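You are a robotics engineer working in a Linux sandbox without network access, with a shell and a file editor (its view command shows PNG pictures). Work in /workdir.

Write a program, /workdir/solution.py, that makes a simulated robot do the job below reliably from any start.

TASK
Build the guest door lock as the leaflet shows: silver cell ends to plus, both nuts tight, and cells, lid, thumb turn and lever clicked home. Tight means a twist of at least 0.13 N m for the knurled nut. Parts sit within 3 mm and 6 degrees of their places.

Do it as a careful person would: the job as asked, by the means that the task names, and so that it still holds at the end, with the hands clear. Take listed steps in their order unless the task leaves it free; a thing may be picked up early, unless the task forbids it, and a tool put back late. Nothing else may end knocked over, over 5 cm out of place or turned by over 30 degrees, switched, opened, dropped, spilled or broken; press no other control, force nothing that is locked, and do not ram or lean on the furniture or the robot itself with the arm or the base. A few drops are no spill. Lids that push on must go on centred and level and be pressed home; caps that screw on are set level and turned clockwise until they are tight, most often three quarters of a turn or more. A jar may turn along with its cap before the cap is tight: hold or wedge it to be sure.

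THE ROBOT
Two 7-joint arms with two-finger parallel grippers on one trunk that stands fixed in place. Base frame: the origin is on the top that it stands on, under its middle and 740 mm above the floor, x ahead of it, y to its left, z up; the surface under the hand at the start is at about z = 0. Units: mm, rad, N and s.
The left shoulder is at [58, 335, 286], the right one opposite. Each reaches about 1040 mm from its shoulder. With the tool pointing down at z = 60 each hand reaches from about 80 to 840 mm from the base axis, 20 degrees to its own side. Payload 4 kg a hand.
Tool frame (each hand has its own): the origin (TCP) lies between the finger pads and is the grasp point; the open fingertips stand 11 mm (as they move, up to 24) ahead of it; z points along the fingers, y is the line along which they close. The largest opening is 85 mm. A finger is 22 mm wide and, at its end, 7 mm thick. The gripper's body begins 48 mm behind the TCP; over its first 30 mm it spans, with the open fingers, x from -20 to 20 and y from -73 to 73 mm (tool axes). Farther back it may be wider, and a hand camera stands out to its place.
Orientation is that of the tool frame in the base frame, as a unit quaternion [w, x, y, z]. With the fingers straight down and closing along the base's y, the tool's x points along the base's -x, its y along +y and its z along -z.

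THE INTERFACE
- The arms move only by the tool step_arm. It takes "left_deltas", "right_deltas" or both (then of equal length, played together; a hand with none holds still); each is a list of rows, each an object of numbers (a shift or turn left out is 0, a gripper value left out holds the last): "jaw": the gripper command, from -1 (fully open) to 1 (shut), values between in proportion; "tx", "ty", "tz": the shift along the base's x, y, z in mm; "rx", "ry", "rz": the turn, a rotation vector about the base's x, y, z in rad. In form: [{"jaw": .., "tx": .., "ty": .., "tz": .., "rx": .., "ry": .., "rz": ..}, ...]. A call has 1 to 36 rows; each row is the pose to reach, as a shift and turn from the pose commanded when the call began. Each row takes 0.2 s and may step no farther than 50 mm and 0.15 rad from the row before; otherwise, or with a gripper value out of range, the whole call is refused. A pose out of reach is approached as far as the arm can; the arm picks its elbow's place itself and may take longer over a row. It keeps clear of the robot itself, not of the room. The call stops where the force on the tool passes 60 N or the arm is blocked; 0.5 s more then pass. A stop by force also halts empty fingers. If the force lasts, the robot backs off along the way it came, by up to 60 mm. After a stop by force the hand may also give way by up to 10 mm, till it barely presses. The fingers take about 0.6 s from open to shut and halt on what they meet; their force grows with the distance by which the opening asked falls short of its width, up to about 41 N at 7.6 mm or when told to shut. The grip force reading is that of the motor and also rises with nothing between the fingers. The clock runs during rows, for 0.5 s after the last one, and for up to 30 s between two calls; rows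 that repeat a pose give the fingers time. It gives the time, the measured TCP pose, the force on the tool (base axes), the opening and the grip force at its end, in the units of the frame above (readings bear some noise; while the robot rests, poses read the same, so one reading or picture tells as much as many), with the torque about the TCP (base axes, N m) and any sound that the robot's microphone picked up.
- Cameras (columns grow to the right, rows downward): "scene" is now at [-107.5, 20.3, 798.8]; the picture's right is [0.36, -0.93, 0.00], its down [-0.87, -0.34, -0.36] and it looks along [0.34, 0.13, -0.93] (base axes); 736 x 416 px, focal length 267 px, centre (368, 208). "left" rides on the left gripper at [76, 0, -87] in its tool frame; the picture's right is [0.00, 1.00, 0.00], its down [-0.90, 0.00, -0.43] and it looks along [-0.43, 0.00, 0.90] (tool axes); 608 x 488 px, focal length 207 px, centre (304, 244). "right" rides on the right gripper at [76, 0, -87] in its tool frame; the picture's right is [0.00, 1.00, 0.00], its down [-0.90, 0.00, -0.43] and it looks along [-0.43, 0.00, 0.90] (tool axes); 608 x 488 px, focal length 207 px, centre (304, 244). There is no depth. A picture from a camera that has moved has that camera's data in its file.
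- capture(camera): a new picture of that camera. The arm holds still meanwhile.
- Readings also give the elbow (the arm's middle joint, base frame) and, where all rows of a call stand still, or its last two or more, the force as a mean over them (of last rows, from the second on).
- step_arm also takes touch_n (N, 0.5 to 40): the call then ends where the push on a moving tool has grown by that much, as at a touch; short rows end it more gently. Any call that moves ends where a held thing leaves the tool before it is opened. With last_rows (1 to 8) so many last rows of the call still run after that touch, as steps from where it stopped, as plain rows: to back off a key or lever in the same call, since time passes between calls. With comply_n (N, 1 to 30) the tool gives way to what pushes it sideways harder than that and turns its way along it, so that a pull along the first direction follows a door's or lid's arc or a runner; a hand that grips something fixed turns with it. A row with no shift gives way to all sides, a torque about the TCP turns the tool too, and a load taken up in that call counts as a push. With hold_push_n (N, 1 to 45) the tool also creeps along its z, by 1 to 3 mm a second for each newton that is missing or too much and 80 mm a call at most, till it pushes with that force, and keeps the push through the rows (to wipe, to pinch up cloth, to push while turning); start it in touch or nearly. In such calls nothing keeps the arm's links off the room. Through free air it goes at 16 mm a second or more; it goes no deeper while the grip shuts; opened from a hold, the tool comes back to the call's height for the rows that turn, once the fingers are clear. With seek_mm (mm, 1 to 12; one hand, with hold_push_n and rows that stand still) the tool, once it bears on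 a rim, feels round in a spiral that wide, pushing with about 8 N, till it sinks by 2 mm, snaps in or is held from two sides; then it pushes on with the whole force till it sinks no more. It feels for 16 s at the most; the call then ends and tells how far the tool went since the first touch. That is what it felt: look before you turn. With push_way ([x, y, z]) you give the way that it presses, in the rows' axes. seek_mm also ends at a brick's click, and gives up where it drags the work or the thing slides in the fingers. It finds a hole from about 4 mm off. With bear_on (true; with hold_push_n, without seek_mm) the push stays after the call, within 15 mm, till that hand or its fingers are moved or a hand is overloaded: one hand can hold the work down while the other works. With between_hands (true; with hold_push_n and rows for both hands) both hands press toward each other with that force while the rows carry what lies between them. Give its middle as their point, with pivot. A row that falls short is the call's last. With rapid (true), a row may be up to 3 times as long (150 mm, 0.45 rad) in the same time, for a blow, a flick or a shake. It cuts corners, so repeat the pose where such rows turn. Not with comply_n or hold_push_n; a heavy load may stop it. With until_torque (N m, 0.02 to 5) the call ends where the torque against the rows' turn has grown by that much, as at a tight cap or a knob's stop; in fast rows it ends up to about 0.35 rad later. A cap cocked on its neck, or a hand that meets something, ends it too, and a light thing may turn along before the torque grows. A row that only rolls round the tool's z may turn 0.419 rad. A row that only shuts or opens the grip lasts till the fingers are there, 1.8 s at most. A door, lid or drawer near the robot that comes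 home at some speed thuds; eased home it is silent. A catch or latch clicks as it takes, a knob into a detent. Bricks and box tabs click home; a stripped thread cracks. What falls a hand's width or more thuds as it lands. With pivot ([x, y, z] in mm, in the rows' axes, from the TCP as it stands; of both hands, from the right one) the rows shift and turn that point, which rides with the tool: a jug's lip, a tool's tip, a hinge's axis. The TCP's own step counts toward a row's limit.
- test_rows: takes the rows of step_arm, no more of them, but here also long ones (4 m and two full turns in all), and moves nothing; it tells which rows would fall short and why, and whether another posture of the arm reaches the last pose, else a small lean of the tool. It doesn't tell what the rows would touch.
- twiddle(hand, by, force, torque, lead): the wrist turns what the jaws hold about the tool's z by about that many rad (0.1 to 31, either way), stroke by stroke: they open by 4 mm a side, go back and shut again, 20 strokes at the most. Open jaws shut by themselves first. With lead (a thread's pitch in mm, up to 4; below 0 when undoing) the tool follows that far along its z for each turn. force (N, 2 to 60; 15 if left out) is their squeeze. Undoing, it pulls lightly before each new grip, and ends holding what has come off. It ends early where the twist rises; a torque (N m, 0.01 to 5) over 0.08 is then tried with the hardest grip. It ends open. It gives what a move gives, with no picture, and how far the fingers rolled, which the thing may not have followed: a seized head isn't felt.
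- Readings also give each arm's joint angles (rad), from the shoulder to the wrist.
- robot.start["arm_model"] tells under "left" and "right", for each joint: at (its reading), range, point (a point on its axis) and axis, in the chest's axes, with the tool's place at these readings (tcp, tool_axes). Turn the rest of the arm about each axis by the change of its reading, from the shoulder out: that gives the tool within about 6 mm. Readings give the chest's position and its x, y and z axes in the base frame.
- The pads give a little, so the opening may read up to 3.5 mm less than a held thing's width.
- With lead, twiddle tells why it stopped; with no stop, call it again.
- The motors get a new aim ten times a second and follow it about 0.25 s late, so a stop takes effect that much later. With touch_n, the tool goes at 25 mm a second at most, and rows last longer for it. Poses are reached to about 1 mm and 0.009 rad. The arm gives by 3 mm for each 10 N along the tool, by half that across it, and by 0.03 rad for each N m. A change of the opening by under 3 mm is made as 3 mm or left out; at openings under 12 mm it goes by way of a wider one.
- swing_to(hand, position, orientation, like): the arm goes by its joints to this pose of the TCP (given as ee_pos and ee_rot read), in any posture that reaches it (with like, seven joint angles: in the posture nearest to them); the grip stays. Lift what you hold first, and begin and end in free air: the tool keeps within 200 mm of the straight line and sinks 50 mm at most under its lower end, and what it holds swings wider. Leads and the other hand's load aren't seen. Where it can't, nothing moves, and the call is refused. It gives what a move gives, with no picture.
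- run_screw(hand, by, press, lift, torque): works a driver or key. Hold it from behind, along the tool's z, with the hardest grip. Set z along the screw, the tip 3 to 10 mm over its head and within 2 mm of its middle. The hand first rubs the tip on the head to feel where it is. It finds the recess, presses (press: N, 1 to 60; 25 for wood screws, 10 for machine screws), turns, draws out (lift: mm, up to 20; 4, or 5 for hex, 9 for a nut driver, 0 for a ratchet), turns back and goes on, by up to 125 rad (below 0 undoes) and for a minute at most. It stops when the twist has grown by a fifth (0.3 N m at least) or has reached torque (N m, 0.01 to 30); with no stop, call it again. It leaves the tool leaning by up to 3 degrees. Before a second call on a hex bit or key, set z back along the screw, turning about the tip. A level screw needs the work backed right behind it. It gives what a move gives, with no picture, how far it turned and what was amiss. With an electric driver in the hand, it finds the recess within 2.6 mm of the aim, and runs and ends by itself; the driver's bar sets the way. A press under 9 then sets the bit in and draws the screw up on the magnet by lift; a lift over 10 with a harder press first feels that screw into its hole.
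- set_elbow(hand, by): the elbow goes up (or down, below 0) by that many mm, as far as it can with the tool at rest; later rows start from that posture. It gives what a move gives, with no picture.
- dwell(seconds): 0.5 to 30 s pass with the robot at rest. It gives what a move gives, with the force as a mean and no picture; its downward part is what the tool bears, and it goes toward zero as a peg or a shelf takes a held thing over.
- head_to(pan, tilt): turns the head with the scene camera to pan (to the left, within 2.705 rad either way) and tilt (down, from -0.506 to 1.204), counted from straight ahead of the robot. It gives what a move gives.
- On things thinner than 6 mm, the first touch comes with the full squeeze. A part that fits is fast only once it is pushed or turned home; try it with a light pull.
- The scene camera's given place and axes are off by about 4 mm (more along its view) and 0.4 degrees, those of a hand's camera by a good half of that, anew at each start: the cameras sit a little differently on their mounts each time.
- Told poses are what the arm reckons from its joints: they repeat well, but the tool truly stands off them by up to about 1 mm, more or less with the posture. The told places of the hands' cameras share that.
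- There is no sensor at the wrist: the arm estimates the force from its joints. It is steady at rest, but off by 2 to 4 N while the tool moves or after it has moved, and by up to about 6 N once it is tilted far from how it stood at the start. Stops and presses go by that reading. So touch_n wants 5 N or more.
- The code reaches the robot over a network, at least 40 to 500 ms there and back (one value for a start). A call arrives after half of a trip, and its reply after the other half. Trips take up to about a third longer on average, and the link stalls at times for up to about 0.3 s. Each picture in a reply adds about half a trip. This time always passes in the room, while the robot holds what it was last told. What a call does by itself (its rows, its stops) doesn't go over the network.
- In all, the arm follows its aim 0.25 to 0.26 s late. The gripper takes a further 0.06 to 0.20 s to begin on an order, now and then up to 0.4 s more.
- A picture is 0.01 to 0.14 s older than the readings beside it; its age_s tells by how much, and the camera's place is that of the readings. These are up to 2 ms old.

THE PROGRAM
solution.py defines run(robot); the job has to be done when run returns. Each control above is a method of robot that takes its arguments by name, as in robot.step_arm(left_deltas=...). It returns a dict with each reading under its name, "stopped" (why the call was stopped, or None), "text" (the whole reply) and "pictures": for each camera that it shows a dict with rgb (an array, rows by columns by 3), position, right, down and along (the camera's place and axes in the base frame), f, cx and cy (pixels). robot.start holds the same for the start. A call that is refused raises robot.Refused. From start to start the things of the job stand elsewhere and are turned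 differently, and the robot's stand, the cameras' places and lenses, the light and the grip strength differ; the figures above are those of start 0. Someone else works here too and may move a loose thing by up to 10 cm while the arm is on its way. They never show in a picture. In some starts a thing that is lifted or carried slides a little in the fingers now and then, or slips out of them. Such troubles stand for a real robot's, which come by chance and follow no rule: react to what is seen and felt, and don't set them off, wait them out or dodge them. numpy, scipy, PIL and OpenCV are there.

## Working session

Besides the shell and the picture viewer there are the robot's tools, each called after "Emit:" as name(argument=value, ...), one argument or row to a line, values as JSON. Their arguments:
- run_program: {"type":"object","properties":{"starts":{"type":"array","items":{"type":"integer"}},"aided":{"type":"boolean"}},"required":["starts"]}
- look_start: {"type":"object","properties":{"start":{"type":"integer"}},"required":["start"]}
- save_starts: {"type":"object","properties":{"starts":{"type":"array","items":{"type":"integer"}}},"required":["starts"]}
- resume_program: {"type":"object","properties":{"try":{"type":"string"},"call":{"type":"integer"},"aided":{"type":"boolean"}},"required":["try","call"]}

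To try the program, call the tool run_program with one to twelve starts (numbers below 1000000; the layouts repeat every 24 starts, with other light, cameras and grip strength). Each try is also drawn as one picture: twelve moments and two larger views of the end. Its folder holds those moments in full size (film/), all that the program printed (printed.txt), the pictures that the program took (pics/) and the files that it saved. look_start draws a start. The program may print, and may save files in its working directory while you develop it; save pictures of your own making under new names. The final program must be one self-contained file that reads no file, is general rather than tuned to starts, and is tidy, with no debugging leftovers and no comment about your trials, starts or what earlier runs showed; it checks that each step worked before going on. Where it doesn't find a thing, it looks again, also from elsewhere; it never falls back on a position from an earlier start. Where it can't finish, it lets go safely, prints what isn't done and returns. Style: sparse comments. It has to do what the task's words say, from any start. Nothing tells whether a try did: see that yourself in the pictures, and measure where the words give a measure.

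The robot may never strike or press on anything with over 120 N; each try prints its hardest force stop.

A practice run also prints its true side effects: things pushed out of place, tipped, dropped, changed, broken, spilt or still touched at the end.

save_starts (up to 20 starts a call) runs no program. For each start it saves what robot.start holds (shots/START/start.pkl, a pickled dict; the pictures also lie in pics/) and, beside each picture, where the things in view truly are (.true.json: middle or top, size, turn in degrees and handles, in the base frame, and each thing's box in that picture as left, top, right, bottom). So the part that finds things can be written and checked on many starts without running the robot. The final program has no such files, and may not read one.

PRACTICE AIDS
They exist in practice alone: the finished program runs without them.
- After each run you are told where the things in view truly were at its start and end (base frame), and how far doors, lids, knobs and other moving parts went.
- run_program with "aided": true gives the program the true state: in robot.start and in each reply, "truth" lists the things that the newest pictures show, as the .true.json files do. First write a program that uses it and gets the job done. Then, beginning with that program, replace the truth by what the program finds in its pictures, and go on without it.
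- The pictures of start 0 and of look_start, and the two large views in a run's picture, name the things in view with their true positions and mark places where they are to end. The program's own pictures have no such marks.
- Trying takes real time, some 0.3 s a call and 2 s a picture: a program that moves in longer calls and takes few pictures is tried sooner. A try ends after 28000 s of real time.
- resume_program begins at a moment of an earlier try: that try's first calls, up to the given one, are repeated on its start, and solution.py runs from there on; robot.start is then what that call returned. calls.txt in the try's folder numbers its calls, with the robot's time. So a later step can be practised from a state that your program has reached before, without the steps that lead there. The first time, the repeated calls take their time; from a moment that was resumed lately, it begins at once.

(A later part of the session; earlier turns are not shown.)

```bash
cd /workdir; cat src/a_geom.py src/b_shape.py src/c_models.py src/c2_grip.py
```

```text
"""Builds the guest door lock. Lengths are in mm; poses are 4 x 4 matrices in the base frame."""
import functools
import itertools
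from collections import namedtuple
from types import SimpleNamespace

import cv2
import numpy as np
from numpy import pi, radians
from numpy.linalg import inv, norm
from scipy.ndimage import distance_transform_edt, maximum_filter, uniform_filter1d
from scipy.spatial.distance import cdist
from scipy.spatial.transform import Rotation

# ---------------------------------------------------------------- geometry

UP = np.array([0.0, 0.0, 1.0])


def turn(x=0.0, y=0.0, z=0.0):
    pose = np.eye(4)
    pose[:3, :3] = cv2.Rodrigues(np.array([x, y, z], float))[0]
    return pose


def shift(x=0.0, y=0.0, z=0.0):
    pose = np.eye(4)
    pose[:3, 3] = x, y, z
    return pose


def flat(x, y, z, yaw):
    return shift(x, y, z) @ turn(z=yaw)


def apply(pose, points):
    return np.asarray(points, float) @ pose[:3, :3].T + pose[:3, 3]


def rotvec(pose):
    return Rotation.from_matrix(pose[:3, :3]).as_rotvec()


def twist(step):
    return shift(*step[:3]) @ turn(*step[3:])


def untwist(pose):
    return np.r_[pose[:3, 3], rotvec(pose)]


def yaw_of(pose):
    return np.arctan2(pose[1, 0], pose[0, 0])


def wrap(angle, period=2 * pi):
    return (angle + period / 2) % period - period / 2


def unit(v):
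    return v / (norm(v) + 1e-12)


def raised(pose, dz):
    return shift(z=dz) @ pose


def angle_between(a, b):
    return norm(rotvec(a @ inv(b)))


DOWN = turn(y=pi)

# ---------------------------------------------------------------- shapes

# A box, or with an axis a cylinder. Its edges count in a fit with the weight "trust".
Solid = namedtuple('Solid', 'lo hi stuff axis trust')


def box(x, y, z, stuff, axis=None, trust=1.0):
    """A span is (from, to) or a half width."""
    spans = np.array([s if np.ndim(s) else (-s, s) for s in (x, y, z)], float)
    return Solid(spans.min(1), spans.max(1), stuff, axis, trust)


def post(x, y, radius, z, stuff, trust=1.0):
    return box((x - radius, x + radius), (y - radius, y + radius), z, stuff, 2, trust)


def on(z):
    """The span of a mark on a face at height z."""
    return z, z + 0.05


class Shape:
    def __init__(self, solids, spacing=1.5):
        self.solids = solids
        self.spacing = spacing
        self.lo = np.array([s.lo for s in solids])
        self.hi = np.array([s.hi for s in solids])
        self.stuff = np.array([STUFFS.index(s.stuff) for s in solids])
        self.bulky = (self.hi - self.lo).min(1) > 0.1
        self.low, self.high = self.lo.min(0), self.hi.max(0)
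        self.middle, self.radius = (self.low + self.high) / 2, norm(self.high - self.low) / 2

    def cast(self, eye, rays):
        """For unit rays from the eye: how far they go, and the solid and face they meet."""
        best, met = np.full(len(rays), np.inf), np.zeros(len(rays), int)
        faces = np.zeros(len(rays), int)
        rays = np.where(np.abs(rays) < 1e-9, 1e-9, rays)
        for i, s in enumerate(self.solids):
            a, b = (s.lo - eye) / rays, (s.hi - eye) / rays
            enter, leave = np.minimum(a, b), np.maximum(a, b).min(1)
            face, enter = enter.argmax(1), enter.max(1)
            if s.axis is not None:
                across = [k for k in range(3) if k != s.axis]
                start, way = (eye - (s.lo + s.hi) / 2)[across], rays[:, across]
                radius = (s.hi - s.lo)[across].mean() / 2 - 0.01
                a, b = (way ** 2).sum(1), way @ start
                gap = b * b - a * (start @ start - radius ** 2)
                root = np.sqrt(np.maximum(gap, 0))
                face = np.where((-b - root) / a > enter, 3, face)
                enter = np.maximum(enter, (-b - root) / a)
                leave = np.where(gap > 0, np.minimum(leave, (root - b) / a), -np.inf)
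            hit = (enter < leave) & (enter > 0) & (enter < best)
            best[hit], met[hit], faces[hit] = enter[hit], i, face[hit]
        return best, met, faces

    def edges(self, eye):
        """Points on the edges and outlines, with their directions, solids and edge numbers."""
        found = []
        for i, s in enumerate(self.solids):
            if not s.trust:
                continue
            size, unit = s.hi - s.lo, np.eye(3)
            ends = [(1,) if size[k] < 0.1 else (0, 1) for k in range(3)]
            lines = []
            if s.axis is None:
                for k in range(3):
                    u, v = (k + 1) % 3, (k + 2) % 3
                    lines += [(k, a * unit[u] + b * unit[v]) for a in ends[u] for b in ends[v]]
            else:
                k, u, v = s.axis, (s.axis + 1) % 3, (s.axis + 2) % 3
                angles = np.linspace(0, 2 * pi, max(12, int(pi * size[u] / self.spacing)), False)
                cos, sin = np.cos(angles)[:, None], np.sin(angles)[:, None]
                ring = (1 + cos) / 2 * unit[u] + (1 + sin) / 2 * unit[v]
                found += [(s.lo + (ring + a * unit[k]) * size, cos * unit[v] - sin * unit[u], i)
                          for a in ends[k]]
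                off = eye - (s.lo + s.hi) / 2
                spread = np.arccos(min(1.0, size[u] / 2 / (np.hypot(off[u], off[v]) + 1e-9)))
                for a in np.arctan2(off[v], off[u]) + np.array([-spread, spread]):
                    lines.append((k, (1 + np.cos(a)) / 2 * unit[u] + (1 + np.sin(a)) / 2 * unit[v]))
            for k, corner in lines:
                if size[k] > 2.5:
                    count = int(np.clip(size[k] / self.spacing, 2, 50))
                    along = np.linspace(1, size[k] - 1, count)[:, None] * unit[k]
                    found.append((s.lo + corner * size + along, np.tile(unit[k], (count, 1)), i))
        counts = [len(f[0]) for f in found]
        return (np.vstack([f[0] for f in found]), np.vstack([f[1] for f in found]),
                np.repeat([f[2] for f in found], counts), np.repeat(np.arange(len(found)), counts))

    def skin(self):
        """Points on the surface, closer together on small solids."""
        found = []
        for s in itertools.compress(self.solids, self.bulky):
            half = (s.hi - s.lo) / 2
            spacing = np.clip(np.median(half) / 2.2, 3, 10)
            grid = np.meshgrid(*[np.linspace(-1, 1, int(2 * h / spacing) + 2) for h in half])
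            points = np.stack(grid, -1).reshape(-1, 3)
            points = points[np.abs(points).max(1) == 1]
            if s.axis is not None:
                across = [k for k in range(3) if k != s.axis]
                points[:, across] /= np.maximum(norm(points[:, across], axis=1), 1)[:, None]
            found.append(s.lo + (1 + points) * half)
        points = np.vstack(found)
        return points[self.distance(points) > -0.3]

    def distance(self, points):
        """How far the points are from the shape; below 0 inside it."""
        best = np.full(len(points), np.inf)
        for s in itertools.compress(self.solids, self.bulky):
            off, half = np.abs(points - (s.lo + s.hi) / 2), (s.hi - s.lo) / 2
            if s.axis is None:
                out = off - half
            else:
                u, v = (s.axis + 1) % 3, (s.axis + 2) % 3
                out = np.c_[np.hypot(off[:, u], off[:, v]) - half[u], off[:, s.axis] - half[s.axis]]
            best = np.minimum(best, norm(np.maximum(out, 0), axis=1) + np.minimum(out.max(1), 0))
        return best


class Thing:
    def __init__(self, kind, pose, shape=None):
        self.kind, self.pose, self.shape = kind, pose, shape or SHAPES[kind]

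    @property
    def middle(self):
        return apply(self.pose, self.shape.middle)

    @property
    def skin(self):
        return apply(self.pose, self.shape.skin)

    def gap(self, points, enough=15.0):
        """The least distance from the points, as far as it is under enough."""
        local = apply(inv(self.pose), points)
        local = local[((local > self.shape.low - enough) & (local < self.shape.high + enough)).all(1)]
        return min(enough, self.shape.distance(local).min()) if len(local) else enough

# ---------------------------------------------------------------- the kit
# Each thing's origin lies under its middle. The door's x runs towards the cells, its y towards its label.

STUFFS = ['table', 'door', 'wood', 'brass', 'steel', 'black', 'grey', 'green', 'blue', 'red', 'white']
TOP, PLATE, COVER_TOP = 60.0, 64.0, 86.0
SPINDLE_X, TAILPIECE_X, STUD_XS = -101.4, -57.4, (-140.5, 15.6)
SIGNS = (-1, 1)
SHAPES = {
    'door': Shape([
        box(185, (-60, 70), (16, TOP), 'door'),
        box(151.4, 24, (TOP, PLATE), 'steel'),
        box((91.7, 148.3), (41.7, 58.3), on(TOP), 'white'),
        *[box((s * 132, s * 168), (-80, 90), (0, 16), 'wood', trust=0) for s in SIGNS],
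        box((-113, -89), (-68, -60), (30, 46), 'brass', trust=0),
        box((SPINDLE_X - 24, SPINDLE_X + 24), 24, (PLATE, 68), 'steel', trust=0),
        *[box((48, 138), (s * 22.5, s * 24), (PLATE, 67.5), 'steel', trust=0) for s in SIGNS],
        *[post(x, y, 3.45, (PLATE, 68), 'brass') for x, y in ((-36.4, 14), (-36.4, -14), (-4.4, 7), (-4.4, -14))],
        *[post(x, y, 1.5, (68, 73), 'brass', 0) for x, y in ((-36.4, -14), (-4.4, 7))],
        *[post(x, 0, 3.9, (PLATE, 83.3), 'steel') for x in STUD_XS],
        *[post(x, 0, 2.3, (83.3, 95), 'steel', 0.3) for x in STUD_XS],
    ]),
    'cassette': Shape([
        box(20, 20, (0, 12), 'grey'),
        post(0, 0, 13, (12, 14), 'brass'),
        box(5.7, 5.7, on(14), 'black', trust=0.2),
    ]),
    'board': Shape([
        box(22, 21, (0, 1.5), 'green'),
        box(8.9, 9.8, (1.5, 12.6), 'steel'),
        box((-6, 11.6), (14.4, 18.8), (1.5, 5), 'white'),
        *[box((x - 3, x + 3), (y - 2.5, y + 2.5), (1.5, 2.6), 'black', trust=0.7)
          for x, y in ((-17, 10), (-17, 0), (0, -16), (15, -8))],
    ]),
    'block': Shape([box(75, 20, (0, 26), 'wood')]),
    'spindle': Shape([box(4, 4, (0, 70), 'steel')]),
    'tailpiece': Shape([box(3, 3, (0, 56), 'brass')]),
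    'holder': Shape([
        box((-53.5, 58.5), 22, (0, 2.4), 'black'),
        *[box((2.5 + s * 54.2, 2.5 + s * 56), 22, (2.4, 13.6), 'black') for s in SIGNS],
        *[box((-51.7, 56.7), (s * 19.8, s * 22), (2.4, 11.4), 'black') for s in SIGNS],
        box((1.5, 3.5), 19.8, (2.4, 13.4), 'black', trust=0.5),
        box((-51.7, 56.7), 3, (2.4, 10.2), 'black', trust=0.5),
        box((-58.5, -53.5), 6, (0, 6.5), 'red'),
    ]),
    'cell': Shape([
        box((-25, 12), 7, (0, 14), 'blue', 0),
        box((12, 25), 7, (0, 14), 'steel', 0),
    ]),
    'cell rest': Shape([box(66, 20, (0, 9), 'wood')]),
    'cover': Shape([
        box(91.5, 28, (0, 26), 'brass'),
        *[post(x, 0, radius, on(26), 'black') for x, radius in ((-76.7, 2.7), (-38.4, 6.9), (5.6, 5.4), (79.3, 2.9))],
    ]),
    'nut': Shape([
        post(0, 0, 8.9, (0, 11.5), 'steel'),
        post(0, 0, 7.6, (11.5, 13.3), 'steel', 0.3),
    ], spacing=0.8),
    'lid': Shape([box(62.7, 27.8, (0, 26), 'grey')]),
    'thumb turn': Shape([
        post(0, 0, 11.8, (0, 6), 'brass'),
        box(17, 6.1, (6, 20.8), 'brass'),
        box(15.8, 4.8, (20.8, 22), 'brass', trust=0.3),
    ]),
    'lever': Shape([
        post(0, 0, 12.8, (0, 44.6), 'brass'),
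        box(9.8, (5, 113), (35, 42.4), 'brass'),
        box(6.3, (5, 115), (32.2, 44.7), 'brass'),
    ]),
    'lever rest': Shape([
        box(20, 67, (0, 8), 'wood'),
        box(12, (53.5, 66.5), (8, 40), 'wood'),
        box(3, (-49.5, -43.5), (8, 20), 'steel'),
    ]),
}
FOLDS = {'cassette': 4, 'spindle': 4, 'tailpiece': 4, 'nut': 12, 'thumb turn': 2, 'block': 2, 'cell rest': 2}
# Which of its own directions a thing can have up as it lies. The first is how it is laid out.
X, Y, Z = np.eye(3)
RESTS = {
    'cassette': [Z, -Z, X], 'board': [Z, -Z], 'spindle': [X], 'tailpiece': [X], 'holder': [Z, -Z, Y, -Y], 'cell': [Z],
    'cover': [Z, -Z, Y, -Y], 'nut': [Z, -Z, X], 'lid': [Z, -Z, Y, -Y], 'thumb turn': [Z, -Z], 'lever': [X, -X, -Z],
    'block': [Z], 'cell rest': [Z], 'lever rest': [Z],
}
PIN_XS = {'spindle': -50.0, 'tailpiece': 0.0}


def alike(kind):
    """The turns that leave a thing looking the same."""
    count = FOLDS.get(kind, 1)
    turns = [turn(z=2 * pi * k / count) for k in range(count)]
    if kind in PIN_XS:
        turns += [shift(z=SHAPES[kind].high[2]) @ turn(x=pi) @ same for same in turns]
    return turns


def lying(kind, up):
    """The pose of a thing that lies on z = 0 with its middle over the origin."""
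    shape = SHAPES[kind]
    axis = np.cross(up, UP)
    pose = turn(*(unit(axis) if axis.any() else X) * np.arccos(unit(up)[2])) @ shift(*-shape.middle)
    return raised(pose, -apply(pose, shape.skin)[:, 2].min())


def tip_reach(opening):
    """How far the fingertips stand ahead of the TCP."""
    return float(np.interp(opening, [0, 8, 21, 42, 64, 85], [24.4, 24.7, 24.5, 22.6, 18.3, 11.2]))


@functools.cache
def gripper(opening):
    half, tip = opening / 2, tip_reach(opening)
    solids = [box(20, 42, (-103, -48), 'black', trust=0),
              box((-55, -20), 18, (-125, -85), 'black', trust=0),
              box((60, 99), 18, (-135, -88), 'black', trust=0),
              box((-45, 85), 50, (-178, -133), 'white', trust=0),
              post(0, 0, 40, (-135, -100), 'black', 0),
              post(0, 0, 46, (-310, -178), 'white', 0)]
    for s in SIGNS:
        solids += [box(11, (s * half, s * (half + 6.7)), (tip - 37.5, tip), 'black'),
                   box(9, (s * (half + 6), s * (half + 13)), (tip - 40, tip - 6), 'black', trust=0),
                   box(14.5, (s * (half + 1), s * (half + 20)), (tip - 50, tip - 36), 'black', trust=0),
                   box(14.5, (s * (half + 10), s * (half + 35)), (tip - 62, tip - 44), 'black', trust=0),
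                   box(19.5, (s * (half / 2 + 1), s * (half / 2 + 47)), (-62, tip - 56), 'black', trust=0),
                   box(19.5, (s * 10, s * 72), (-90, -55), 'black', trust=0)]
    return Shape(solids)
```

```bash
cd /workdir; cat src/d_view.py src/g_arm.py
```

```text
# ---------------------------------------------------------------- pictures

MOUNT = shift(75.8, 0, -86.8) @ turn(y=-np.arcsin(0.43)) @ turn(z=pi / 2)


class View:
    def __init__(self, picture, arm=None):
        self.arm = arm
        self.f, self.centre = picture['f'], np.array([picture['cx'], picture['cy']]) - 0.5
        self.rgb = cv2.GaussianBlur(picture['rgb'][..., :3].astype(np.float32), (0, 0), 0.6)
        self.size = np.array(self.rgb.shape[1::-1])
        self.told = np.eye(4)
        self.told[:3] = np.array([picture[k] for k in ('right', 'down', 'along', 'position')]).T
        self.hand = Thing('hand', arm.tool, gripper(round(arm.opening, 1))) if arm else None

    @property
    def pose(self):
        return self.hand.pose @ self.arm.camera.pose if self.arm else self.told

    def project(self, points):
        local = apply(inv(self.pose), points)
        depth = np.maximum(local[..., 2:], 1e-3)
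        return self.centre + self.f * local[..., :2] / depth, depth[..., 0]

    def rays(self, pixels):
        rays = np.c_[(pixels - self.centre) / self.f, np.ones(len(pixels))] @ self.pose[:3, :3].T
        return rays / norm(rays, axis=1)[:, None]

    def inside(self, pixels, border=3):
        return ((pixels > border) & (pixels < self.size - 1 - border)).all(-1)

    def cast(self, pixels, things):
        """What the things should show at these pixels: range, stuff and a number for the face."""
        eye, rays = self.pose[:3, 3], self.rays(pixels)
        best = np.where(rays[:, 2] < 0, eye[2] / np.maximum(-rays[:, 2], 1e-6), 1e6)
        stuff, label = np.zeros(len(rays), int), np.full(len(rays), -1)
        for n, thing in enumerate(things):
            off = thing.middle - eye
            near = np.flatnonzero(off @ off - (rays @ off) ** 2 < thing.shape.radius ** 2)
            if len(near):
                back = inv(thing.pose)
                far, met, face = thing.shape.cast(apply(back, eye), rays[near] @ back[:3, :3].T)
                hit = far < best[near]
                near = near[hit]
                best[near], stuff[near] = far[hit], thing.shape.stuff[met[hit]]
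                label[near] = n * 1000 + stuff[near] * 4 + face[hit]
        return best, stuff, label

    def across(self, points, ways):
        """Pixels of edge points, the edges' normals in the picture, and pixels per mm along the edge."""
        pixels = self.project(points)[0]
        along = (self.project(points + 0.1 * ways)[0] - pixels) * 10
        length = norm(along, axis=1) + 1e-9
        return pixels, np.c_[-along[:, 1], along[:, 0]] / length[:, None], length


def sample(image, pixels):
    pixels = pixels.astype(np.float32)
    return cv2.remap(image, pixels[..., 0], pixels[..., 1], cv2.INTER_LINEAR, borderMode=cv2.BORDER_REPLICATE)


class Outline:
    """The edges of a thing that a view should show."""

    def __init__(self, thing, view, others):
        self.thing, self.view = thing, view
        eye = view.pose[:3, 3]
        points, ways, solid, edge = thing.shape.edges(apply(inv(thing.pose), eye))
        world = apply(thing.pose, points)
        pixels, normal, length = view.across(world, ways @ thing.pose[:3, :3].T)
        keep = np.flatnonzero(view.inside(pixels) & (length > 0.15))
        pixels, normal = pixels[keep], normal[keep]
        things = [thing] + [t for t in others + ([view.hand] if view.arm else []) if t is not thing]
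        probes = pixels + np.array([0, -0.3, 0.3, -2, 2])[:, None, None] * normal
        far, stuff, label = (a.reshape(5, -1) for a in view.cast(probes.reshape(-1, 2), things))
        reach = norm(world[keep] - eye, axis=1)
        seen = (far[0] > reach - 0.5) & ((label[1] != label[2]) | (np.abs(far[1] - far[2]) > 3))
        seen &= ((label[3:] // 1000 <= 0) | (far[3:] > reach - 3)).all(0)
        lone = (label[1] == label[3]) & (label[2] == label[4])
        weight = np.array([s.trust for s in thing.shape.solids], float)[solid[keep]]
        weight *= np.where(lone, 1, 0.15) * np.where(stuff[1] == stuff[2], 0.4, 1)
        weight *= np.where(world[keep, 2] < 0.7, 0.3, 1) * np.minimum(1, length[keep] * thing.shape.spacing / 1.5)
        keep = keep[seen]
        self.points, self.ways, self.solid, self.edge = points[keep], ways[keep], solid[keep], edge[keep]
        self.weight, self.sides = weight[seen], stuff[1:3, seen]

    def profile(self, reach):
        """The points, the edge strength every half pixel to either side of them, and their pixels per mm."""
        view, pose = self.view, self.thing.pose
        world = apply(pose, self.points)
        pixels, normal, _ = view.across(world, self.ways @ pose[:3, :3].T)
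        steps = np.arange(-reach - 1, reach + 1.01, 0.5)
        colours = sample(view.rgb, pixels[:, None] + steps[:, None] * normal[:, None])
        slope = colours[:, 2:] - colours[:, :-2]
        for lag in SIGNS:
            slope = slope + 0.5 * np.roll(slope, lag, 0) * (np.roll(self.edge, lag) == self.edge)[:, None, None]
        camera = view.pose
        depth = (world - camera[:3, 3]) @ camera[:3, 2]
        gain = np.c_[normal * view.f, -((pixels - view.centre) * normal).sum(1)] / depth[:, None]
        return world, norm(slope, axis=2) / 2.25, gain @ camera[:3, :3].T

    def measure(self, reach):
        """The points, how far off the best edge within reach is and how clear, and their pixels per mm."""
        world, strength, gain = self.profile(reach)
        left, mid, right = strength[:, :-2], strength[:, 1:-1], strength[:, 2:]
        steps = np.arange(-reach, reach + 0.01, 0.5)
        merit = (mid >= left) * (mid > right) * mid / (mid + 25) / (1 + (steps / reach) ** 2 * 2)
        rows, best = np.arange(len(mid)), merit.argmax(1)
        left, mid, right = left[rows, best], mid[rows, best], right[rows, best]
        offset = steps[best] + 0.25 * np.clip((right - left) / (2 * mid - left - right + 1e-6), -1, 1)
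        return world, offset, (merit[rows, best] > 0) * mid ** 2 / (mid ** 2 + 100), gain


def jacobian(frame, points, gain):
    """Pixel offsets per twist of the points in that frame."""
    axes = frame[:3, :3]
    return np.c_[gain @ axes, np.cross(points - frame[:3, 3], gain) @ axes]


def robust(offset, reach):
    return 1 / (1 + (offset / (0.5 * reach - 0.25)) ** 2) ** 2


# A freedom in a fit: the mover's pose may twist in the frame, by about sigma along and about each axis.
Play = namedtuple('Play', 'mover frame sigma')


def play(mover, frame, along, about):
    return Play(mover, frame, np.r_[np.broadcast_to(along, 3), np.broadcast_to(about, 3)] + 1e-6)


def fit(things, views, others, plays, reaches=(4, 3, 2, 1.5, 1.5)):
    """Moves things, hands and cameras until the things' edges lie on those in the pictures."""
    firsts = [p.mover.pose for p in plays]
    sigma = np.concatenate([p.sigma for p in plays])
    state = np.zeros(len(sigma))
    for count, reach in enumerate(reaches):
        if count % 2 == 0:
            outlines = [Outline(t, v, things + others) for v in views for t in things
                        if t.kind != 'hand' or t is v.hand]
        matrix, vector = np.diag(sigma ** -2), -state / sigma ** 2
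        for outline in outlines:
            if len(outline.points) < 3:
                continue
            view = outline.view
            world, offset, clear, gain = outline.measure(reach)
            slopes = np.zeros((len(world), len(sigma)))
            for k, (mover, frame, _) in enumerate(plays):
                sign = (mover is outline.thing) - (mover is view.hand)
                if view.arm and mover is view.arm.camera:
                    sign, frame = -1, view.hand.pose @ frame
                if sign:
                    slopes[:, 6 * k:6 * k + 6] = sign * jacobian(frame, world, gain)
            weight = outline.weight * clear * robust(offset, reach) / 0.5 ** 2
            matrix += slopes.T @ (slopes * weight[:, None])
            vector += slopes.T @ (weight * offset)
        state += np.linalg.solve(matrix, vector)
        for (mover, frame, _), first, step in zip(plays, firsts, state.reshape(-1, 6)):
            mover.pose = frame @ twist(step) @ inv(frame) @ first
    return state.reshape(-1, 6)


def sweep(thing, views, others, frame, spans, count=13):
    """Tries the thing on a grid of twists in the frame and leaves it where its edges fit best."""
    axes = [np.linspace(-s, s, count) if s else [0.0] for s in spans]
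    grid = np.array(list(itertools.product(*axes)))
    score = np.zeros(len(grid))
    for view in views:
        outline = Outline(thing, view, others)
        if len(outline.points) < 3:
            continue
        world, strength, gain = outline.profile(24)
        merit = uniform_filter1d(strength ** 2 / (strength ** 2 + 150), 3, axis=1)
        rows = np.arange(0, len(world), len(world) // 400 + 1)
        at = np.rint(2 * grid @ jacobian(frame, world, gain)[rows].T).astype(int) + merit.shape[1] // 2
        score += merit[rows, np.clip(at, 0, merit.shape[1] - 1)] @ outline.weight[rows]
    score *= 1 - 0.03 * ((grid / np.maximum(spans, 1e-9)) ** 2).sum(1)
    thing.pose = frame @ twist(grid[score.argmax()]) @ inv(frame) @ thing.pose


def edge_support(thing, views, others):
    """The share of the thing's edges that the views show where they should be."""
    found = expected = 0.0
    for view in views:
        outline = Outline(thing, view, others)
        if len(outline.points) >= 3:
            _, offset, clear, _ = outline.measure(2)
            found += outline.weight @ (clear * robust(offset, 3))
            expected += outline.weight.sum()
    return found / (expected + 3)

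# ---------------------------------------------------------------- arms

UPPER_ARM, FOREARM, WRIST_TO_TCP = 421.0, 314.5, 309.5
TRAVEL_Z = 210.0
SWIVELS = sorted(np.linspace(-1.2, 1.2, 13), key=abs)
MAST = np.linspace((0, 0, 0), (-110, 0, 830), 22)


class Trouble(Exception):
    """A step did not work out."""


class Lost(Trouble):
    """A part has to be looked for, near where it last was."""

    def __init__(self, part, why):
        super().__init__(why)
        self.part = part


def unstopped(stopped):
    if stopped:
        raise Trouble(stopped)


def between(a, b, part):
    step = np.r_[b[:3, 3] - a[:3, 3], rotvec(b @ inv(a))] * part
    pose = turn(*step[3:]) @ a
    pose[:3, 3] = a[:3, 3] + step[:3]
    return pose


def line(start, goals, step, angle=0.13):
    poses = []
    for goal in goals:
        length = max(norm(goal[:3, 3] - start[:3, 3]) / step, angle_between(goal, start) / angle)
        count = max(1, int(np.ceil(length)))
        poses += [between(start, goal, (k + 1) / count) for k in range(count)]
        start = goal
    return poses


def aloft(tool):
    return raised(tool, max(0.0, TRAVEL_Z - tool[2, 3]))


def lean(tool):
    return np.arccos(np.clip(-tool[2, 2], -1, 1))


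def along_links(points):
    return np.vstack([np.linspace(a, b, 10) for a, b in zip(points, points[1:])])


class Arm:
    def __init__(self, bench, side):
        self.bench, self.side = bench, side
        self.sign = 1 if side == 'left' else -1
        model = bench.robot.start['arm_model'][side]
        self.shoulder = np.array(bench.reading['chest position']) + [*model['point'][0][:2], model['point'][1][2]]
        self.limits = np.array(model['range'])
        self.signs = np.array([-self.sign, 1, self.sign, 1, self.sign, 1, self.sign])
        self.flange = np.eye(4)
        self.flange[:3, :3] = self.chain(self.joints)[1][:3, :3].T @ self.tool[:3, :3]
        self.camera = SimpleNamespace(pose=MOUNT)
        self.parked = False
        self.load = self.hold = self.width = None
        self.heard = ''

    def read(self, name):
        return np.array(self.bench.reading[f'{self.side}_{name}'], float)

    @property
    def tool(self):
        pose = shift(*self.read('ee_pos'))
        pose[:3, :3] = Rotation.from_quat(np.roll(self.read('ee_rot'), -1)).as_matrix()
        return pose

    @property
    def joints(self):
        return self.read('joint angles')

    @property
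    def opening(self):
        return float(self.read('opening'))

    def chain(self, joints):
        """Shoulder, elbow, wrist and TCP at these joint angles, and the tool's pose."""
        q = joints * self.signs
        pose, points = shift(*self.shoulder), [self.shoulder]
        for k, length in enumerate((UPPER_ARM, FOREARM, WRIST_TO_TCP)):
            pose = pose @ turn(z=q[2 * k]) @ turn(y=q[2 * k + 1]) @ shift(z=length)
            points.append(pose[:3, 3])
        return np.array(points), pose @ turn(z=q[6]) @ self.flange

    def span(self, tool):
        return norm(tool[:3, 3] - WRIST_TO_TCP * tool[:3, 2] - self.shoulder)

    def solve(self, tool, swivel):
        """Joint angles for a pose, with the elbow swung by that angle from its highest place."""
        wrist = tool[:3, 3] - WRIST_TO_TCP * tool[:3, 2] - self.shoulder
        span, way = np.clip(norm(wrist), 200, 734), unit(wrist)
        along = (UPPER_ARM ** 2 - FOREARM ** 2 + span ** 2) / (2 * span)
        side = unit(np.cross(UP, way))
        out = np.cos(swivel) * np.cross(way, side) + np.sin(swivel) * side
        elbow = along * way + np.sqrt(UPPER_ARM ** 2 - along ** 2) * out
        frame, q = np.eye(4), []
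        for k, link in enumerate((elbow, wrist - elbow, tool[:3, 2])):
            x, y, z = unit(link) @ frame[:3, :3]
            roll, bend = np.arctan2(y, x), np.arccos(np.clip(z, -1, 1))
            if k == 0 and abs(bend) < 0.02:
                roll = np.arctan2(way[1], way[0])
            if k != 1 and np.cos(roll - (np.arctan2(way[1], way[0]) if k == 0 else 0)) < -0.3:
                roll, bend = wrap(roll + pi), -bend
            frame = frame @ turn(z=roll) @ turn(y=bend)
            q += [roll, bend]
        return np.r_[q, yaw_of(inv(frame) @ tool @ inv(self.flange))] * self.signs

    def allows(self, joints):
        """Within the joints' ranges, clear of the mast, and the elbow no farther out than shoulder or wrist."""
        slack = np.minimum(joints - self.limits[:, 0], self.limits[:, 1] - joints)
        if (slack < [0.2, 0.1, 0.2, 0.02, 0.2, 0.08, 0.25]).any():
            return False
        points = self.chain(joints)[0]
        shoulder, elbow, wrist, _ = self.sign * points[:, 1]
        return elbow < max(shoulder, wrist) + 2 and cdist(along_links(points)[:-3], MAST).min() > 100

    def posture(self, *tools):
        """Joint angles for the first pose, with a swivel that suits all of them, and how awkward that is."""
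        spans = [self.span(tool) for tool in tools]
        slack = min(min(spans) - 250, 724 - max(spans))
        if slack > 0:
            for swivel in SWIVELS:
                if all(self.allows(self.solve(tool, swivel)) for tool in tools):
                    joints = self.solve(tools[0], swivel)
                    return joints, max(0, 1 - slack / 40) + swivel ** 2 + max(0, abs(joints[6]) - 2.2)
        return None, np.inf

    def call(self, name, **args):
        reply = self.bench.reading = getattr(self.bench.robot, name)(**args)
        self.heard += reply['text']
        self.parked = False
        if self.load:
            self.load.pose = self.tool @ self.hold
            if 'left the tool' in (reply['stopped'] or '') or self.opening < self.width - 5:
                part, self.load = self.load, None
                raise Lost(part, f'the {part.kind} slipped out')
        return reply['stopped']

    def rows(self, poses, opening=None, **options):
        """Runs through the poses, one to a row. Returns why it stopped, if it did."""
        start, stopped = self.tool, None
        while poses and not stopped:
            batch, poses, rows = poses[:36], poses[36:], []
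            for pose in batch:
                step = np.r_[pose[:3, 3] - start[:3, 3], rotvec(pose @ inv(start))]
                rows.append(dict(zip(('tx', 'ty', 'tz', 'rx', 'ry', 'rz'), map(float, step))))
                if opening is not None:
                    rows[-1]['jaw'] = float(np.clip(1 - opening / 42.5, -1, 1))
            stopped = self.call('step_arm', **{self.side + '_deltas': rows}, **options)
            start = batch[-1]
        return stopped

    def move(self, *goals, step=40.0, rest=0, opening=None, **options):
        return self.rows(line(self.tool, goals, step) + [goals[-1]] * rest, opening, **options)

    def set_jaws(self, opening):
        return self.rows([self.tool] * 3, opening)

    def push(self, force, seconds, way=-UP, **options):
        return self.rows([self.tool] * int(seconds / 0.2), hold_push_n=force, push_way=list(way), **options)

    def swing(self, tool, joints):
        quaternion = np.roll(Rotation.from_matrix(tool[:3, :3]).as_quat(), 1)
        unstopped(self.call('swing_to', hand=self.side, position=tool[:3, 3].tolist(),
                            orientation=quaternion.tolist(), like=joints.tolist()))

    def roll(self, angle):
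        """Turns the last joint alone; in rows, the elbow would swing out."""
        self.swing(self.tool @ turn(z=angle * self.signs[6]), self.joints + angle * np.eye(7)[6])

    def rise(self):
        if self.tool[2, 3] < TRAVEL_Z - 5:
            unstopped(self.move(aloft(self.tool)))

    def park(self):
        """Goes up high over its own base, where the other arm passes under it."""
        if not self.parked:
            self.rise()
            joints = np.array([-0.2 * self.sign, 0.08, 0, 0.85, 0, 1.55, 0]) * self.signs
            joints[6] = np.clip(self.joints[6], -1.6, 1.6)
            self.swing(self.chain(joints)[1], joints)
            self.parked = True

    def look(self):
        return View(self.bench.robot.capture(camera=self.side)['pictures'][self.side], self)
```

```bash
cd /workdir; cat src/h_plan.py src/k_bench.py
```

```text
# ---------------------------------------------------------------- grips

# A way to hold a part: the tool's pose in the part's frame.
Grip = namedtuple('Grip', 'tool width cost')
# A grip at one place, for one arm. The part's pose there is the like-looking one that the grip is meant for.
Way = namedtuple('Way', 'cost arm grip part tool opening joints')


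def pinch(x, y, z, width, depth, cost=0.0, frame=np.eye(4)):
    """Grips that close along the frame's y on a point, with the fingertips about depth past it."""
    return [Grip(shift(x, y, z) @ frame @ turn(y=pitch) @ DOWN @ turn(z=flip)
                 @ shift(slide, 0, depth - less - tip_reach(width)), width, cost + 0.6 * less + 0.04 * slide ** 2)
            for pitch in radians(range(-180, 180, 15)) for flip in (0, pi)
            for less in np.linspace(0, min(depth - 1.5, 5), 3) for slide in (0, -4, 4, -7, 7)]


ACROSS = turn(z=pi / 2)
GRIPS = {
    'cassette': pinch(0, 0, 9, 40, 3.8),
    'board': pinch(0, 0, 8.5, 17.8, 4, frame=ACROSS) + pinch(0, 0, 9.5, 19.6, 3, 0.7),
    'spindle': pinch(0, 0, 60, 8, 10),
    'tailpiece': pinch(0, 0, 47, 6, 9),
    'holder': [g for x in (0, -18, 18, -35, 35) for g in pinch(2.5 + x, 0, 8.5, 44, 3.5, abs(x) / 15)],
    'cell': [g for x in (0, -10, 10) for g in pinch(x, 0, 7, 14, 3, abs(x) / 10)]
    + pinch(0, 0, 7, 50, 4.5, 2, ACROSS) + [g for s in SIGNS for g in pinch(0, 0, 7, 51.5, 4.5, 5, turn(z=s * 1.3))],
    'cover': [g for x in (0, -25, 25, -50, 50, -68, 68, -82, 82) for g in pinch(x, 0, 15, 56, 9, (x / 25) ** 2)],
    'nut': pinch(0, 0, 7, 17.6, 4.5),
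    'lid': [g for x in (0, -20, 20, -40, 40) for g in pinch(x, 0, 15, 56, 9, abs(x) / 15)],
    'thumb turn': pinch(0, 0, 14, 12.2, 6),
    'lever': pinch(0, 0, 33, 25.6, 9, frame=ACROSS)
    + [g for y in (60, 75, 90) for g in pinch(0, y, 38.5, 12.5, 7, y / 60, turn(x=pi / 2))],
}


def tilt_cost(tool):
    return 7 * lean(tool) ** 2


class Station:
    """A pose at which a part is to be taken or left."""

    def __init__(self, bench, part, pose, spares, most_lean=0.9):
        self.bench, self.part, self.spares = bench, part, spares
        self.poses = pose @ np.array(alike(part.kind))
        self.most_lean = most_lean
        self.found, self.crowded = {}, {}

    def upright(self, grip):
        """The part's poses for which the tool points well down and closes about level."""
        tools = self.poses @ grip.tool
        good = (-tools[:, 2, 2] > np.cos(self.most_lean)) & (np.abs(tools[:, 2, 1]) < 0.25)
        return [(k, self.poses[k], tools[k]) for k in np.flatnonzero(good)]

    def least(self, grip):
        return min((tilt_cost(tool) for *_, tool in self.upright(grip)), default=np.inf)

    def ways(self, arm, grip):
        key = arm.side, id(grip)
        if key not in self.found:
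            self.found[key] = []
            for k, pose, tool in self.upright(grip):
                joints, cost = arm.posture(aloft(tool), tool)
                if joints is None or self.bench.shunned(arm, tool):
                    continue
                if (k, id(grip)) not in self.crowded:
                    self.crowded[k, id(grip)] = self.room(tool, grip.width)
                crowding, opening = self.crowded[k, id(grip)]
                if crowding < np.inf:
                    self.found[key].append(Way(cost + crowding + tilt_cost(tool), arm, grip, pose, tool, opening, joints))
        return self.found[key]

    def room(self, tool, width):
        """The opening for which the fingers have most room, after its cost."""
        crowding = lambda opening: self.bench.crowding(tool, opening, self.part)
        shut, openings = crowding(width), [min(85.0, width + spare) for spare in self.spares]
        if shut == np.inf:
            return shut, width
        return min((max(shut, crowding(opening)) + n, opening) for n, opening in enumerate(openings))


def best_ways(arms, grips, *stations, count=1, limit=np.inf):
    """The cheapest ways through all the stations with one grip, as (cost, ways)."""
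    found = []
    bounds = [(grip.cost + sum(s.least(grip) for s in stations), grip) for grip in grips]
    for bound, grip in sorted(bounds, key=lambda pair: pair[0]):
        if bound >= (found[count - 1][0] if len(found) >= count else limit):
            break
        for arm in arms:
            if all(station.ways(arm, grip) for station in stations):
                for ways in itertools.product(*[station.ways(arm, grip) for station in stations]):
                    rolls = np.abs(np.diff([arm.joints[6]] + [way.joints[6] for way in ways]))
                    cost = grip.cost + 0.7 * arm.parked + sum(way.cost for way in ways) + 0.15 * rolls.sum()
                    if cost < limit:
                        found.append((cost, ways))
        found = sorted(found, key=lambda pair: pair[0])[:count]
    return found


def plan_handover(arms, grips, source, target):
    """Ways to take a part with one arm and leave it with the other, and its pose in the air between."""
    best = np.inf, None
    for giver, taker in (arms, arms[::-1]):
        takes, leaves = best_ways([giver], grips, source, count=30), best_ways([taker], grips, target, count=10)
        pairs = [(a + b, first, second) for a, (first,) in takes for b, (second,) in leaves]
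        for cost, first, second in sorted(pairs, key=lambda pair: pair[0]):
            if cost >= best[0]:
                break
            hands = [Thing('hand', w.grip.tool, gripper(min(85.0, w.grip.width + 24))) for w in (first, second)]
            if hands[0].gap(hands[1].skin, 30) < 28:
                continue
            down = unit(first.grip.tool[:3, 2] + second.grip.tool[:3, 2])
            level = turn(*Rotation.align_vectors([-UP], [down])[0].as_rotvec())
            for yaw in np.linspace(-pi, pi, 24, False):
                air = flat(400, 0, 250, yaw) @ level @ shift(*-(first.grip.tool + second.grip.tool)[:3, 3] / 2)
                postures = [w.arm.posture(air @ w.grip.tool) for w in (first, second)]
                total = cost + sum(p[1] for p in postures)
                if total < np.inf:
                    links = [along_links(w.arm.chain(p[0])[0])[:-4] for w, p in zip((first, second), postures)]
                    total += 2 + 2 * giver.sign * (air @ first.grip.tool)[1, 2]
                    if total < best[0] and cdist(*links).min() > 150:
                        best = total, (first, air, second)
    return best


def plan_detour(bench, grips, source, target):
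    """Ways to lay a part down elsewhere, or another way up, so that it is easier to fit from there."""
    part, arms = source.part, bench.arms
    takes = {}
    for _, (way,) in best_ways(arms, grips, source, count=1000):
        takes.setdefault((way.arm, *way.grip.tool[:3, :3].round(1).flat), way.grip)
    options = []
    for (x, y), up in itertools.product(bench.free_spots(part), RESTS[part.kind]):
        period = 2 * pi / (FOLDS.get(part.kind, 1) if up[2] else 1)
        for yaw in np.arange(0, period - 0.01, pi / 4):
            pose = flat(x, y, 0, yaw) @ lying(part.kind, up)
            stop = Station(bench, part, pose, (6,))
            if bench.has_room(part, pose):
                options += [(cost + 6 * np.arccos(up[2]), ways, pose)
                            for cost, ways in best_ways(arms, takes.values(), source, stop)]
    best = np.inf, None
    for cost, ways, pose in sorted(options, key=lambda option: option[0])[:8]:
        onward = best_ways(arms, grips, Station(bench, part, pose, (14,)), target, limit=10)
        best = min(best, (cost + (onward[0][0] if onward else 10), ways), key=lambda pair: pair[0])
    return best

# ---------------------------------------------------------------- the bench

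CORNER, CELL, CELLS = np.array([-150.0, -1100.0]), 5.0, (210, 400)


def cells_of(points):
    return tuple(np.clip((points[:, :2] - CORNER) / CELL, 0, np.array(CELLS) - 1).astype(int).T)


def tips(tool, opening):
    return tool @ shift(z=tip_reach(opening))


class Bench:
    """What stands where, and the ways between it."""

    def __init__(self, robot):
        self.robot, self.reading = robot, robot.start
        self.arms = [Arm(self, side) for side in ('left', 'right')]
        self.body = Thing('body', np.eye(4), Shape(
            [post(*arm.shoulder[:2], 52, (0, 350), 'white') for arm in self.arms]
            + [post(0, 0, 56, (0, 120), 'grey'), box((-60, 60), 32, (0, 400), 'grey')]))
        self.door, self.fitted, self.loose = None, [], []
        self.clutter = np.zeros(CELLS)
        self.bad_tools = []

    def things(self, *but):
        return [t for t in [self.door] + self.fitted + self.loose if t and t not in but]

    def other(self, arm):
        return self.arms[arm is self.arms[0]]

    def shunned(self, arm, tool):
        return any(arm is a and norm(tool[:3, 3] - t[:3, 3]) < 12 and angle_between(tool, t) < 0.2
                   for a, t in self.bad_tools)

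    def crowding(self, tool, opening, *but):
        """How near the hand comes to things at this pose, as a cost."""
        points = apply(tool, gripper(round(opening, 1)).skin)
        gaps = np.array([t.gap(points, 8) for t in self.things(*but) if norm(t.middle - tool[:3, 3]) < 400] + [8])
        body = self.body.gap(points, 30)
        if gaps.min() < 0.7 or points[:, 2].min() < 1 or body < 6:
            return np.inf
        buried = max(0.0, (self.clutter[cells_of(points)] - points[:, 2]).max())
        return 2 * ((1 - gaps / 8) ** 2).sum() + 2 * (1 - body / 30) + buried / 10

    def relief(self, *but):
        """A map of the heights of everything on the bench."""
        heights = self.clutter.copy()
        for thing in self.things(*but):
            points = thing.skin
            np.maximum.at(heights, cells_of(points), points[:, 2])
        return maximum_filter(heights, 3)

    def free_spots(self, part):
        """Clear places on the bench, near the part and in easy reach."""
        points = np.c_[np.indices(CELLS).reshape(2, -1).T * CELL + CORNER + CELL / 2, np.zeros(np.prod(CELLS))]
        free = (self.relief(part) == 0) & (self.body.shape.distance(points) > 40).reshape(CELLS)
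        room = distance_transform_edt(free).ravel() * CELL
        stretch = np.maximum(np.abs(cdist(points[:, :2], [arm.shoulder[:2] for arm in self.arms]) - 440) - 150, 0)
        merit = np.minimum(room, part.shape.radius + 60) - 0.1 * norm(points - part.middle, axis=1)
        merit -= 0.4 * np.maximum(150 - points[:, 0], 0) + 1000 * (room < part.shape.radius / 2 + 12)
        spots = []
        for far in [stretch.min(1)] * 3 + [stretch.max(1)] * 3:
            spots.append(points[(merit - far).argmax(), :2])
            merit[norm(points[:, :2] - spots[-1], axis=1) < 100] = -np.inf
        return spots

    def has_room(self, part, pose):
        points = apply(pose, part.shape.skin)
        return not self.clutter[cells_of(points)].any() and all(t.gap(points) > 12 for t in self.things(part))

    def go_over(self, arm, tool):
        """Brings the empty hand to the travel height over a pose."""
        self.other(arm).park()
        joints = arm.posture(aloft(tool), tool)[0]
        if joints is None:
            raise Trouble('out of reach')
        arm.rise()
        if np.abs(joints - arm.joints).max() < 0.25:
            unstopped(arm.move(aloft(tool)))
        else:
            arm.swing(aloft(tool), joints)

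    def carry(self, arm, goal):
        """Takes the load to a pose, low over what lies on the way. It is turned half way there."""
        self.other(arm).park()
        first, last = arm.joints, arm.posture(goal)[0]
        if last is None:
            raise Trouble('out of reach')
        route = lambda a, b, count: [arm.chain(q)[1] for q in np.linspace(a, b, count)]
        path = route(first, last, 20)
        spin = sum(rotvec(inv(a) @ b)[2] for a, b in zip(path, path[1:])) * arm.signs[6]
        before, after = (first + last) / 2, (first + last) / 2
        if abs(spin) > 0.35:
            before[6], after[6] = np.clip(before[6] + np.array([-spin, spin]) / 2, -2.9, 2.9)
        count = len(line(path[0], path[1:], 2.0, np.inf)) // 20 + 2
        path = route(first, before, count) + route(before, after, 15) + route(after, last, count)
        heights = maximum_filter(self.relief(arm.load), 7)
        points = np.vstack([gripper(round(arm.opening)).skin[::3], apply(arm.hold, arm.load.shape.skin)])
        needs = []
        for pose in path:
            world = apply(pose, points)
            needs.append(min(TRAVEL_Z, pose[2, 3] + 12 + (heights[cells_of(world)] - world[:, 2]).max()))
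        needs = np.r_[max(needs[0], arm.tool[2, 3] + 20), needs[1:count], max(needs[count:-count]), needs[-count:]]
        needs[-1] = max(needs[-1], goal[2, 3])
        rows = np.arange(len(needs))
        levels = (maximum_filter(needs, 3) - 14 * np.abs(rows - rows[:, None])).max(1)
        there, on_from = ([raised(pose, z - pose[2, 3]) for pose, z in zip(path[part], levels[part])]
                          for part in (slice(count), slice(-count, None)))
        up = raised(arm.tool, levels[0] - arm.tool[2, 3])
        poses = line(arm.tool, [up], 12) + line(up, there[1:], 45)
        if after[6] != before[6]:
            unstopped(arm.rows(poses))
            arm.roll(after[6] - before[6])
            poses = []
        poses += line(poses[-1] if poses else arm.tool, on_from[1:], 45) + line(on_from[-1], [goal], 15)
        unstopped(arm.rows(poses + [goal] * 2))

    def look_from(self, arm, tool):
        self.go_over(arm, tool)
        unstopped(arm.move(tool, rest=2, opening=85))
        return arm.look()

    def viewpoint(self, arms, x, y, z, yaws):
        """The easiest arm and tool pose for a picture of that spot."""
        best = np.inf, None, None
        for (rank, yaw), arm in itertools.product(enumerate(yaws), arms):
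            tool = flat(x, y, z, yaw) @ DOWN @ shift(x=-40)
            cost = arm.posture(aloft(tool), tool)[1] + 0.5 * rank + norm(tool[:2, 3] - arm.shoulder[:2]) / 500
            if cost < best[0]:
                cost += 3 * self.crowding(tool, 85.0)
                best = min(best, (cost, arm, tool), key=lambda entry: entry[0])
        return best[1:]

    def view_door(self, arm):
        """Poses for pictures of the door at four turns of the hand."""
        door, tools = self.door, []
        for quarter, wanted in enumerate((40, -110, -70, 80)):
            yaw = yaw_of(door.pose) + quarter * pi / 2
            for x in sorted(np.arange(-180, 181, 20), key=lambda x: abs(x - wanted)):
                tool = self.viewpoint([arm], *apply(door.pose, (x, 0, 0))[:2], 150, (yaw, yaw + 0.5, yaw - 0.5))[1]
                if tool is not None:
                    tools.append(tool)
                    break
        return tools

    def calibrate(self, views):
        """Finds the door, and where the cameras truly sit on the hands."""
        door, hands = self.door, [v.hand for v in views]
        plays = lambda: ([play(door, door.pose, (10, 10, 0.3), (0, 0, 0.05))]
                         + [play(arm.camera, MOUNT, (2, 2, 3), 0.004) for arm in self.arms])
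        sweep(door, views, [], door.pose, (18, 18, 0, 0, 0, 0.04), 19)
        for _ in range(3):
            fit([door] + hands, views, [], plays(), (8, 6, 5, 4))
        fit([door] + hands, views, [], plays() + [play(hand, hand.pose, 0.4, 0.001) for hand in hands])
        print('door', door.pose[:3, 3], np.degrees(yaw_of(door.pose)), edge_support(door, views, []), *[untwist(inv(MOUNT) @ arm.camera.pose) * [1, 1, 1, 1e3, 1e3, 1e3] for arm in self.arms])  # dbg

    def survey(self):
        for arm in self.arms:
            arm.park()
        self.find_door()
        spots = [self.viewpoint(self.arms, x, self.door.pose[1, 3] + y, TRAVEL_Z, yaws)
                 for x, yaws in ((440, (pi, 2.6, -2.6)), (180, (0, 0.6, -0.6, 1.2, -1.2, pi / 2, -pi / 2)))
                 for y in np.array([-400, 0, 400]) * np.sign(x - 300)]
        views = []
        for arm in self.arms[::-1]:
            tools = self.view_door(arm) + [tool for owner, tool in spots if owner is arm]
            views += [self.look_from(arm, tool) for tool in sorted(tools, key=lambda t: arm.posture(aloft(t), t)[0][6])]
        self.calibrate(views)
        self.detect(views)
```

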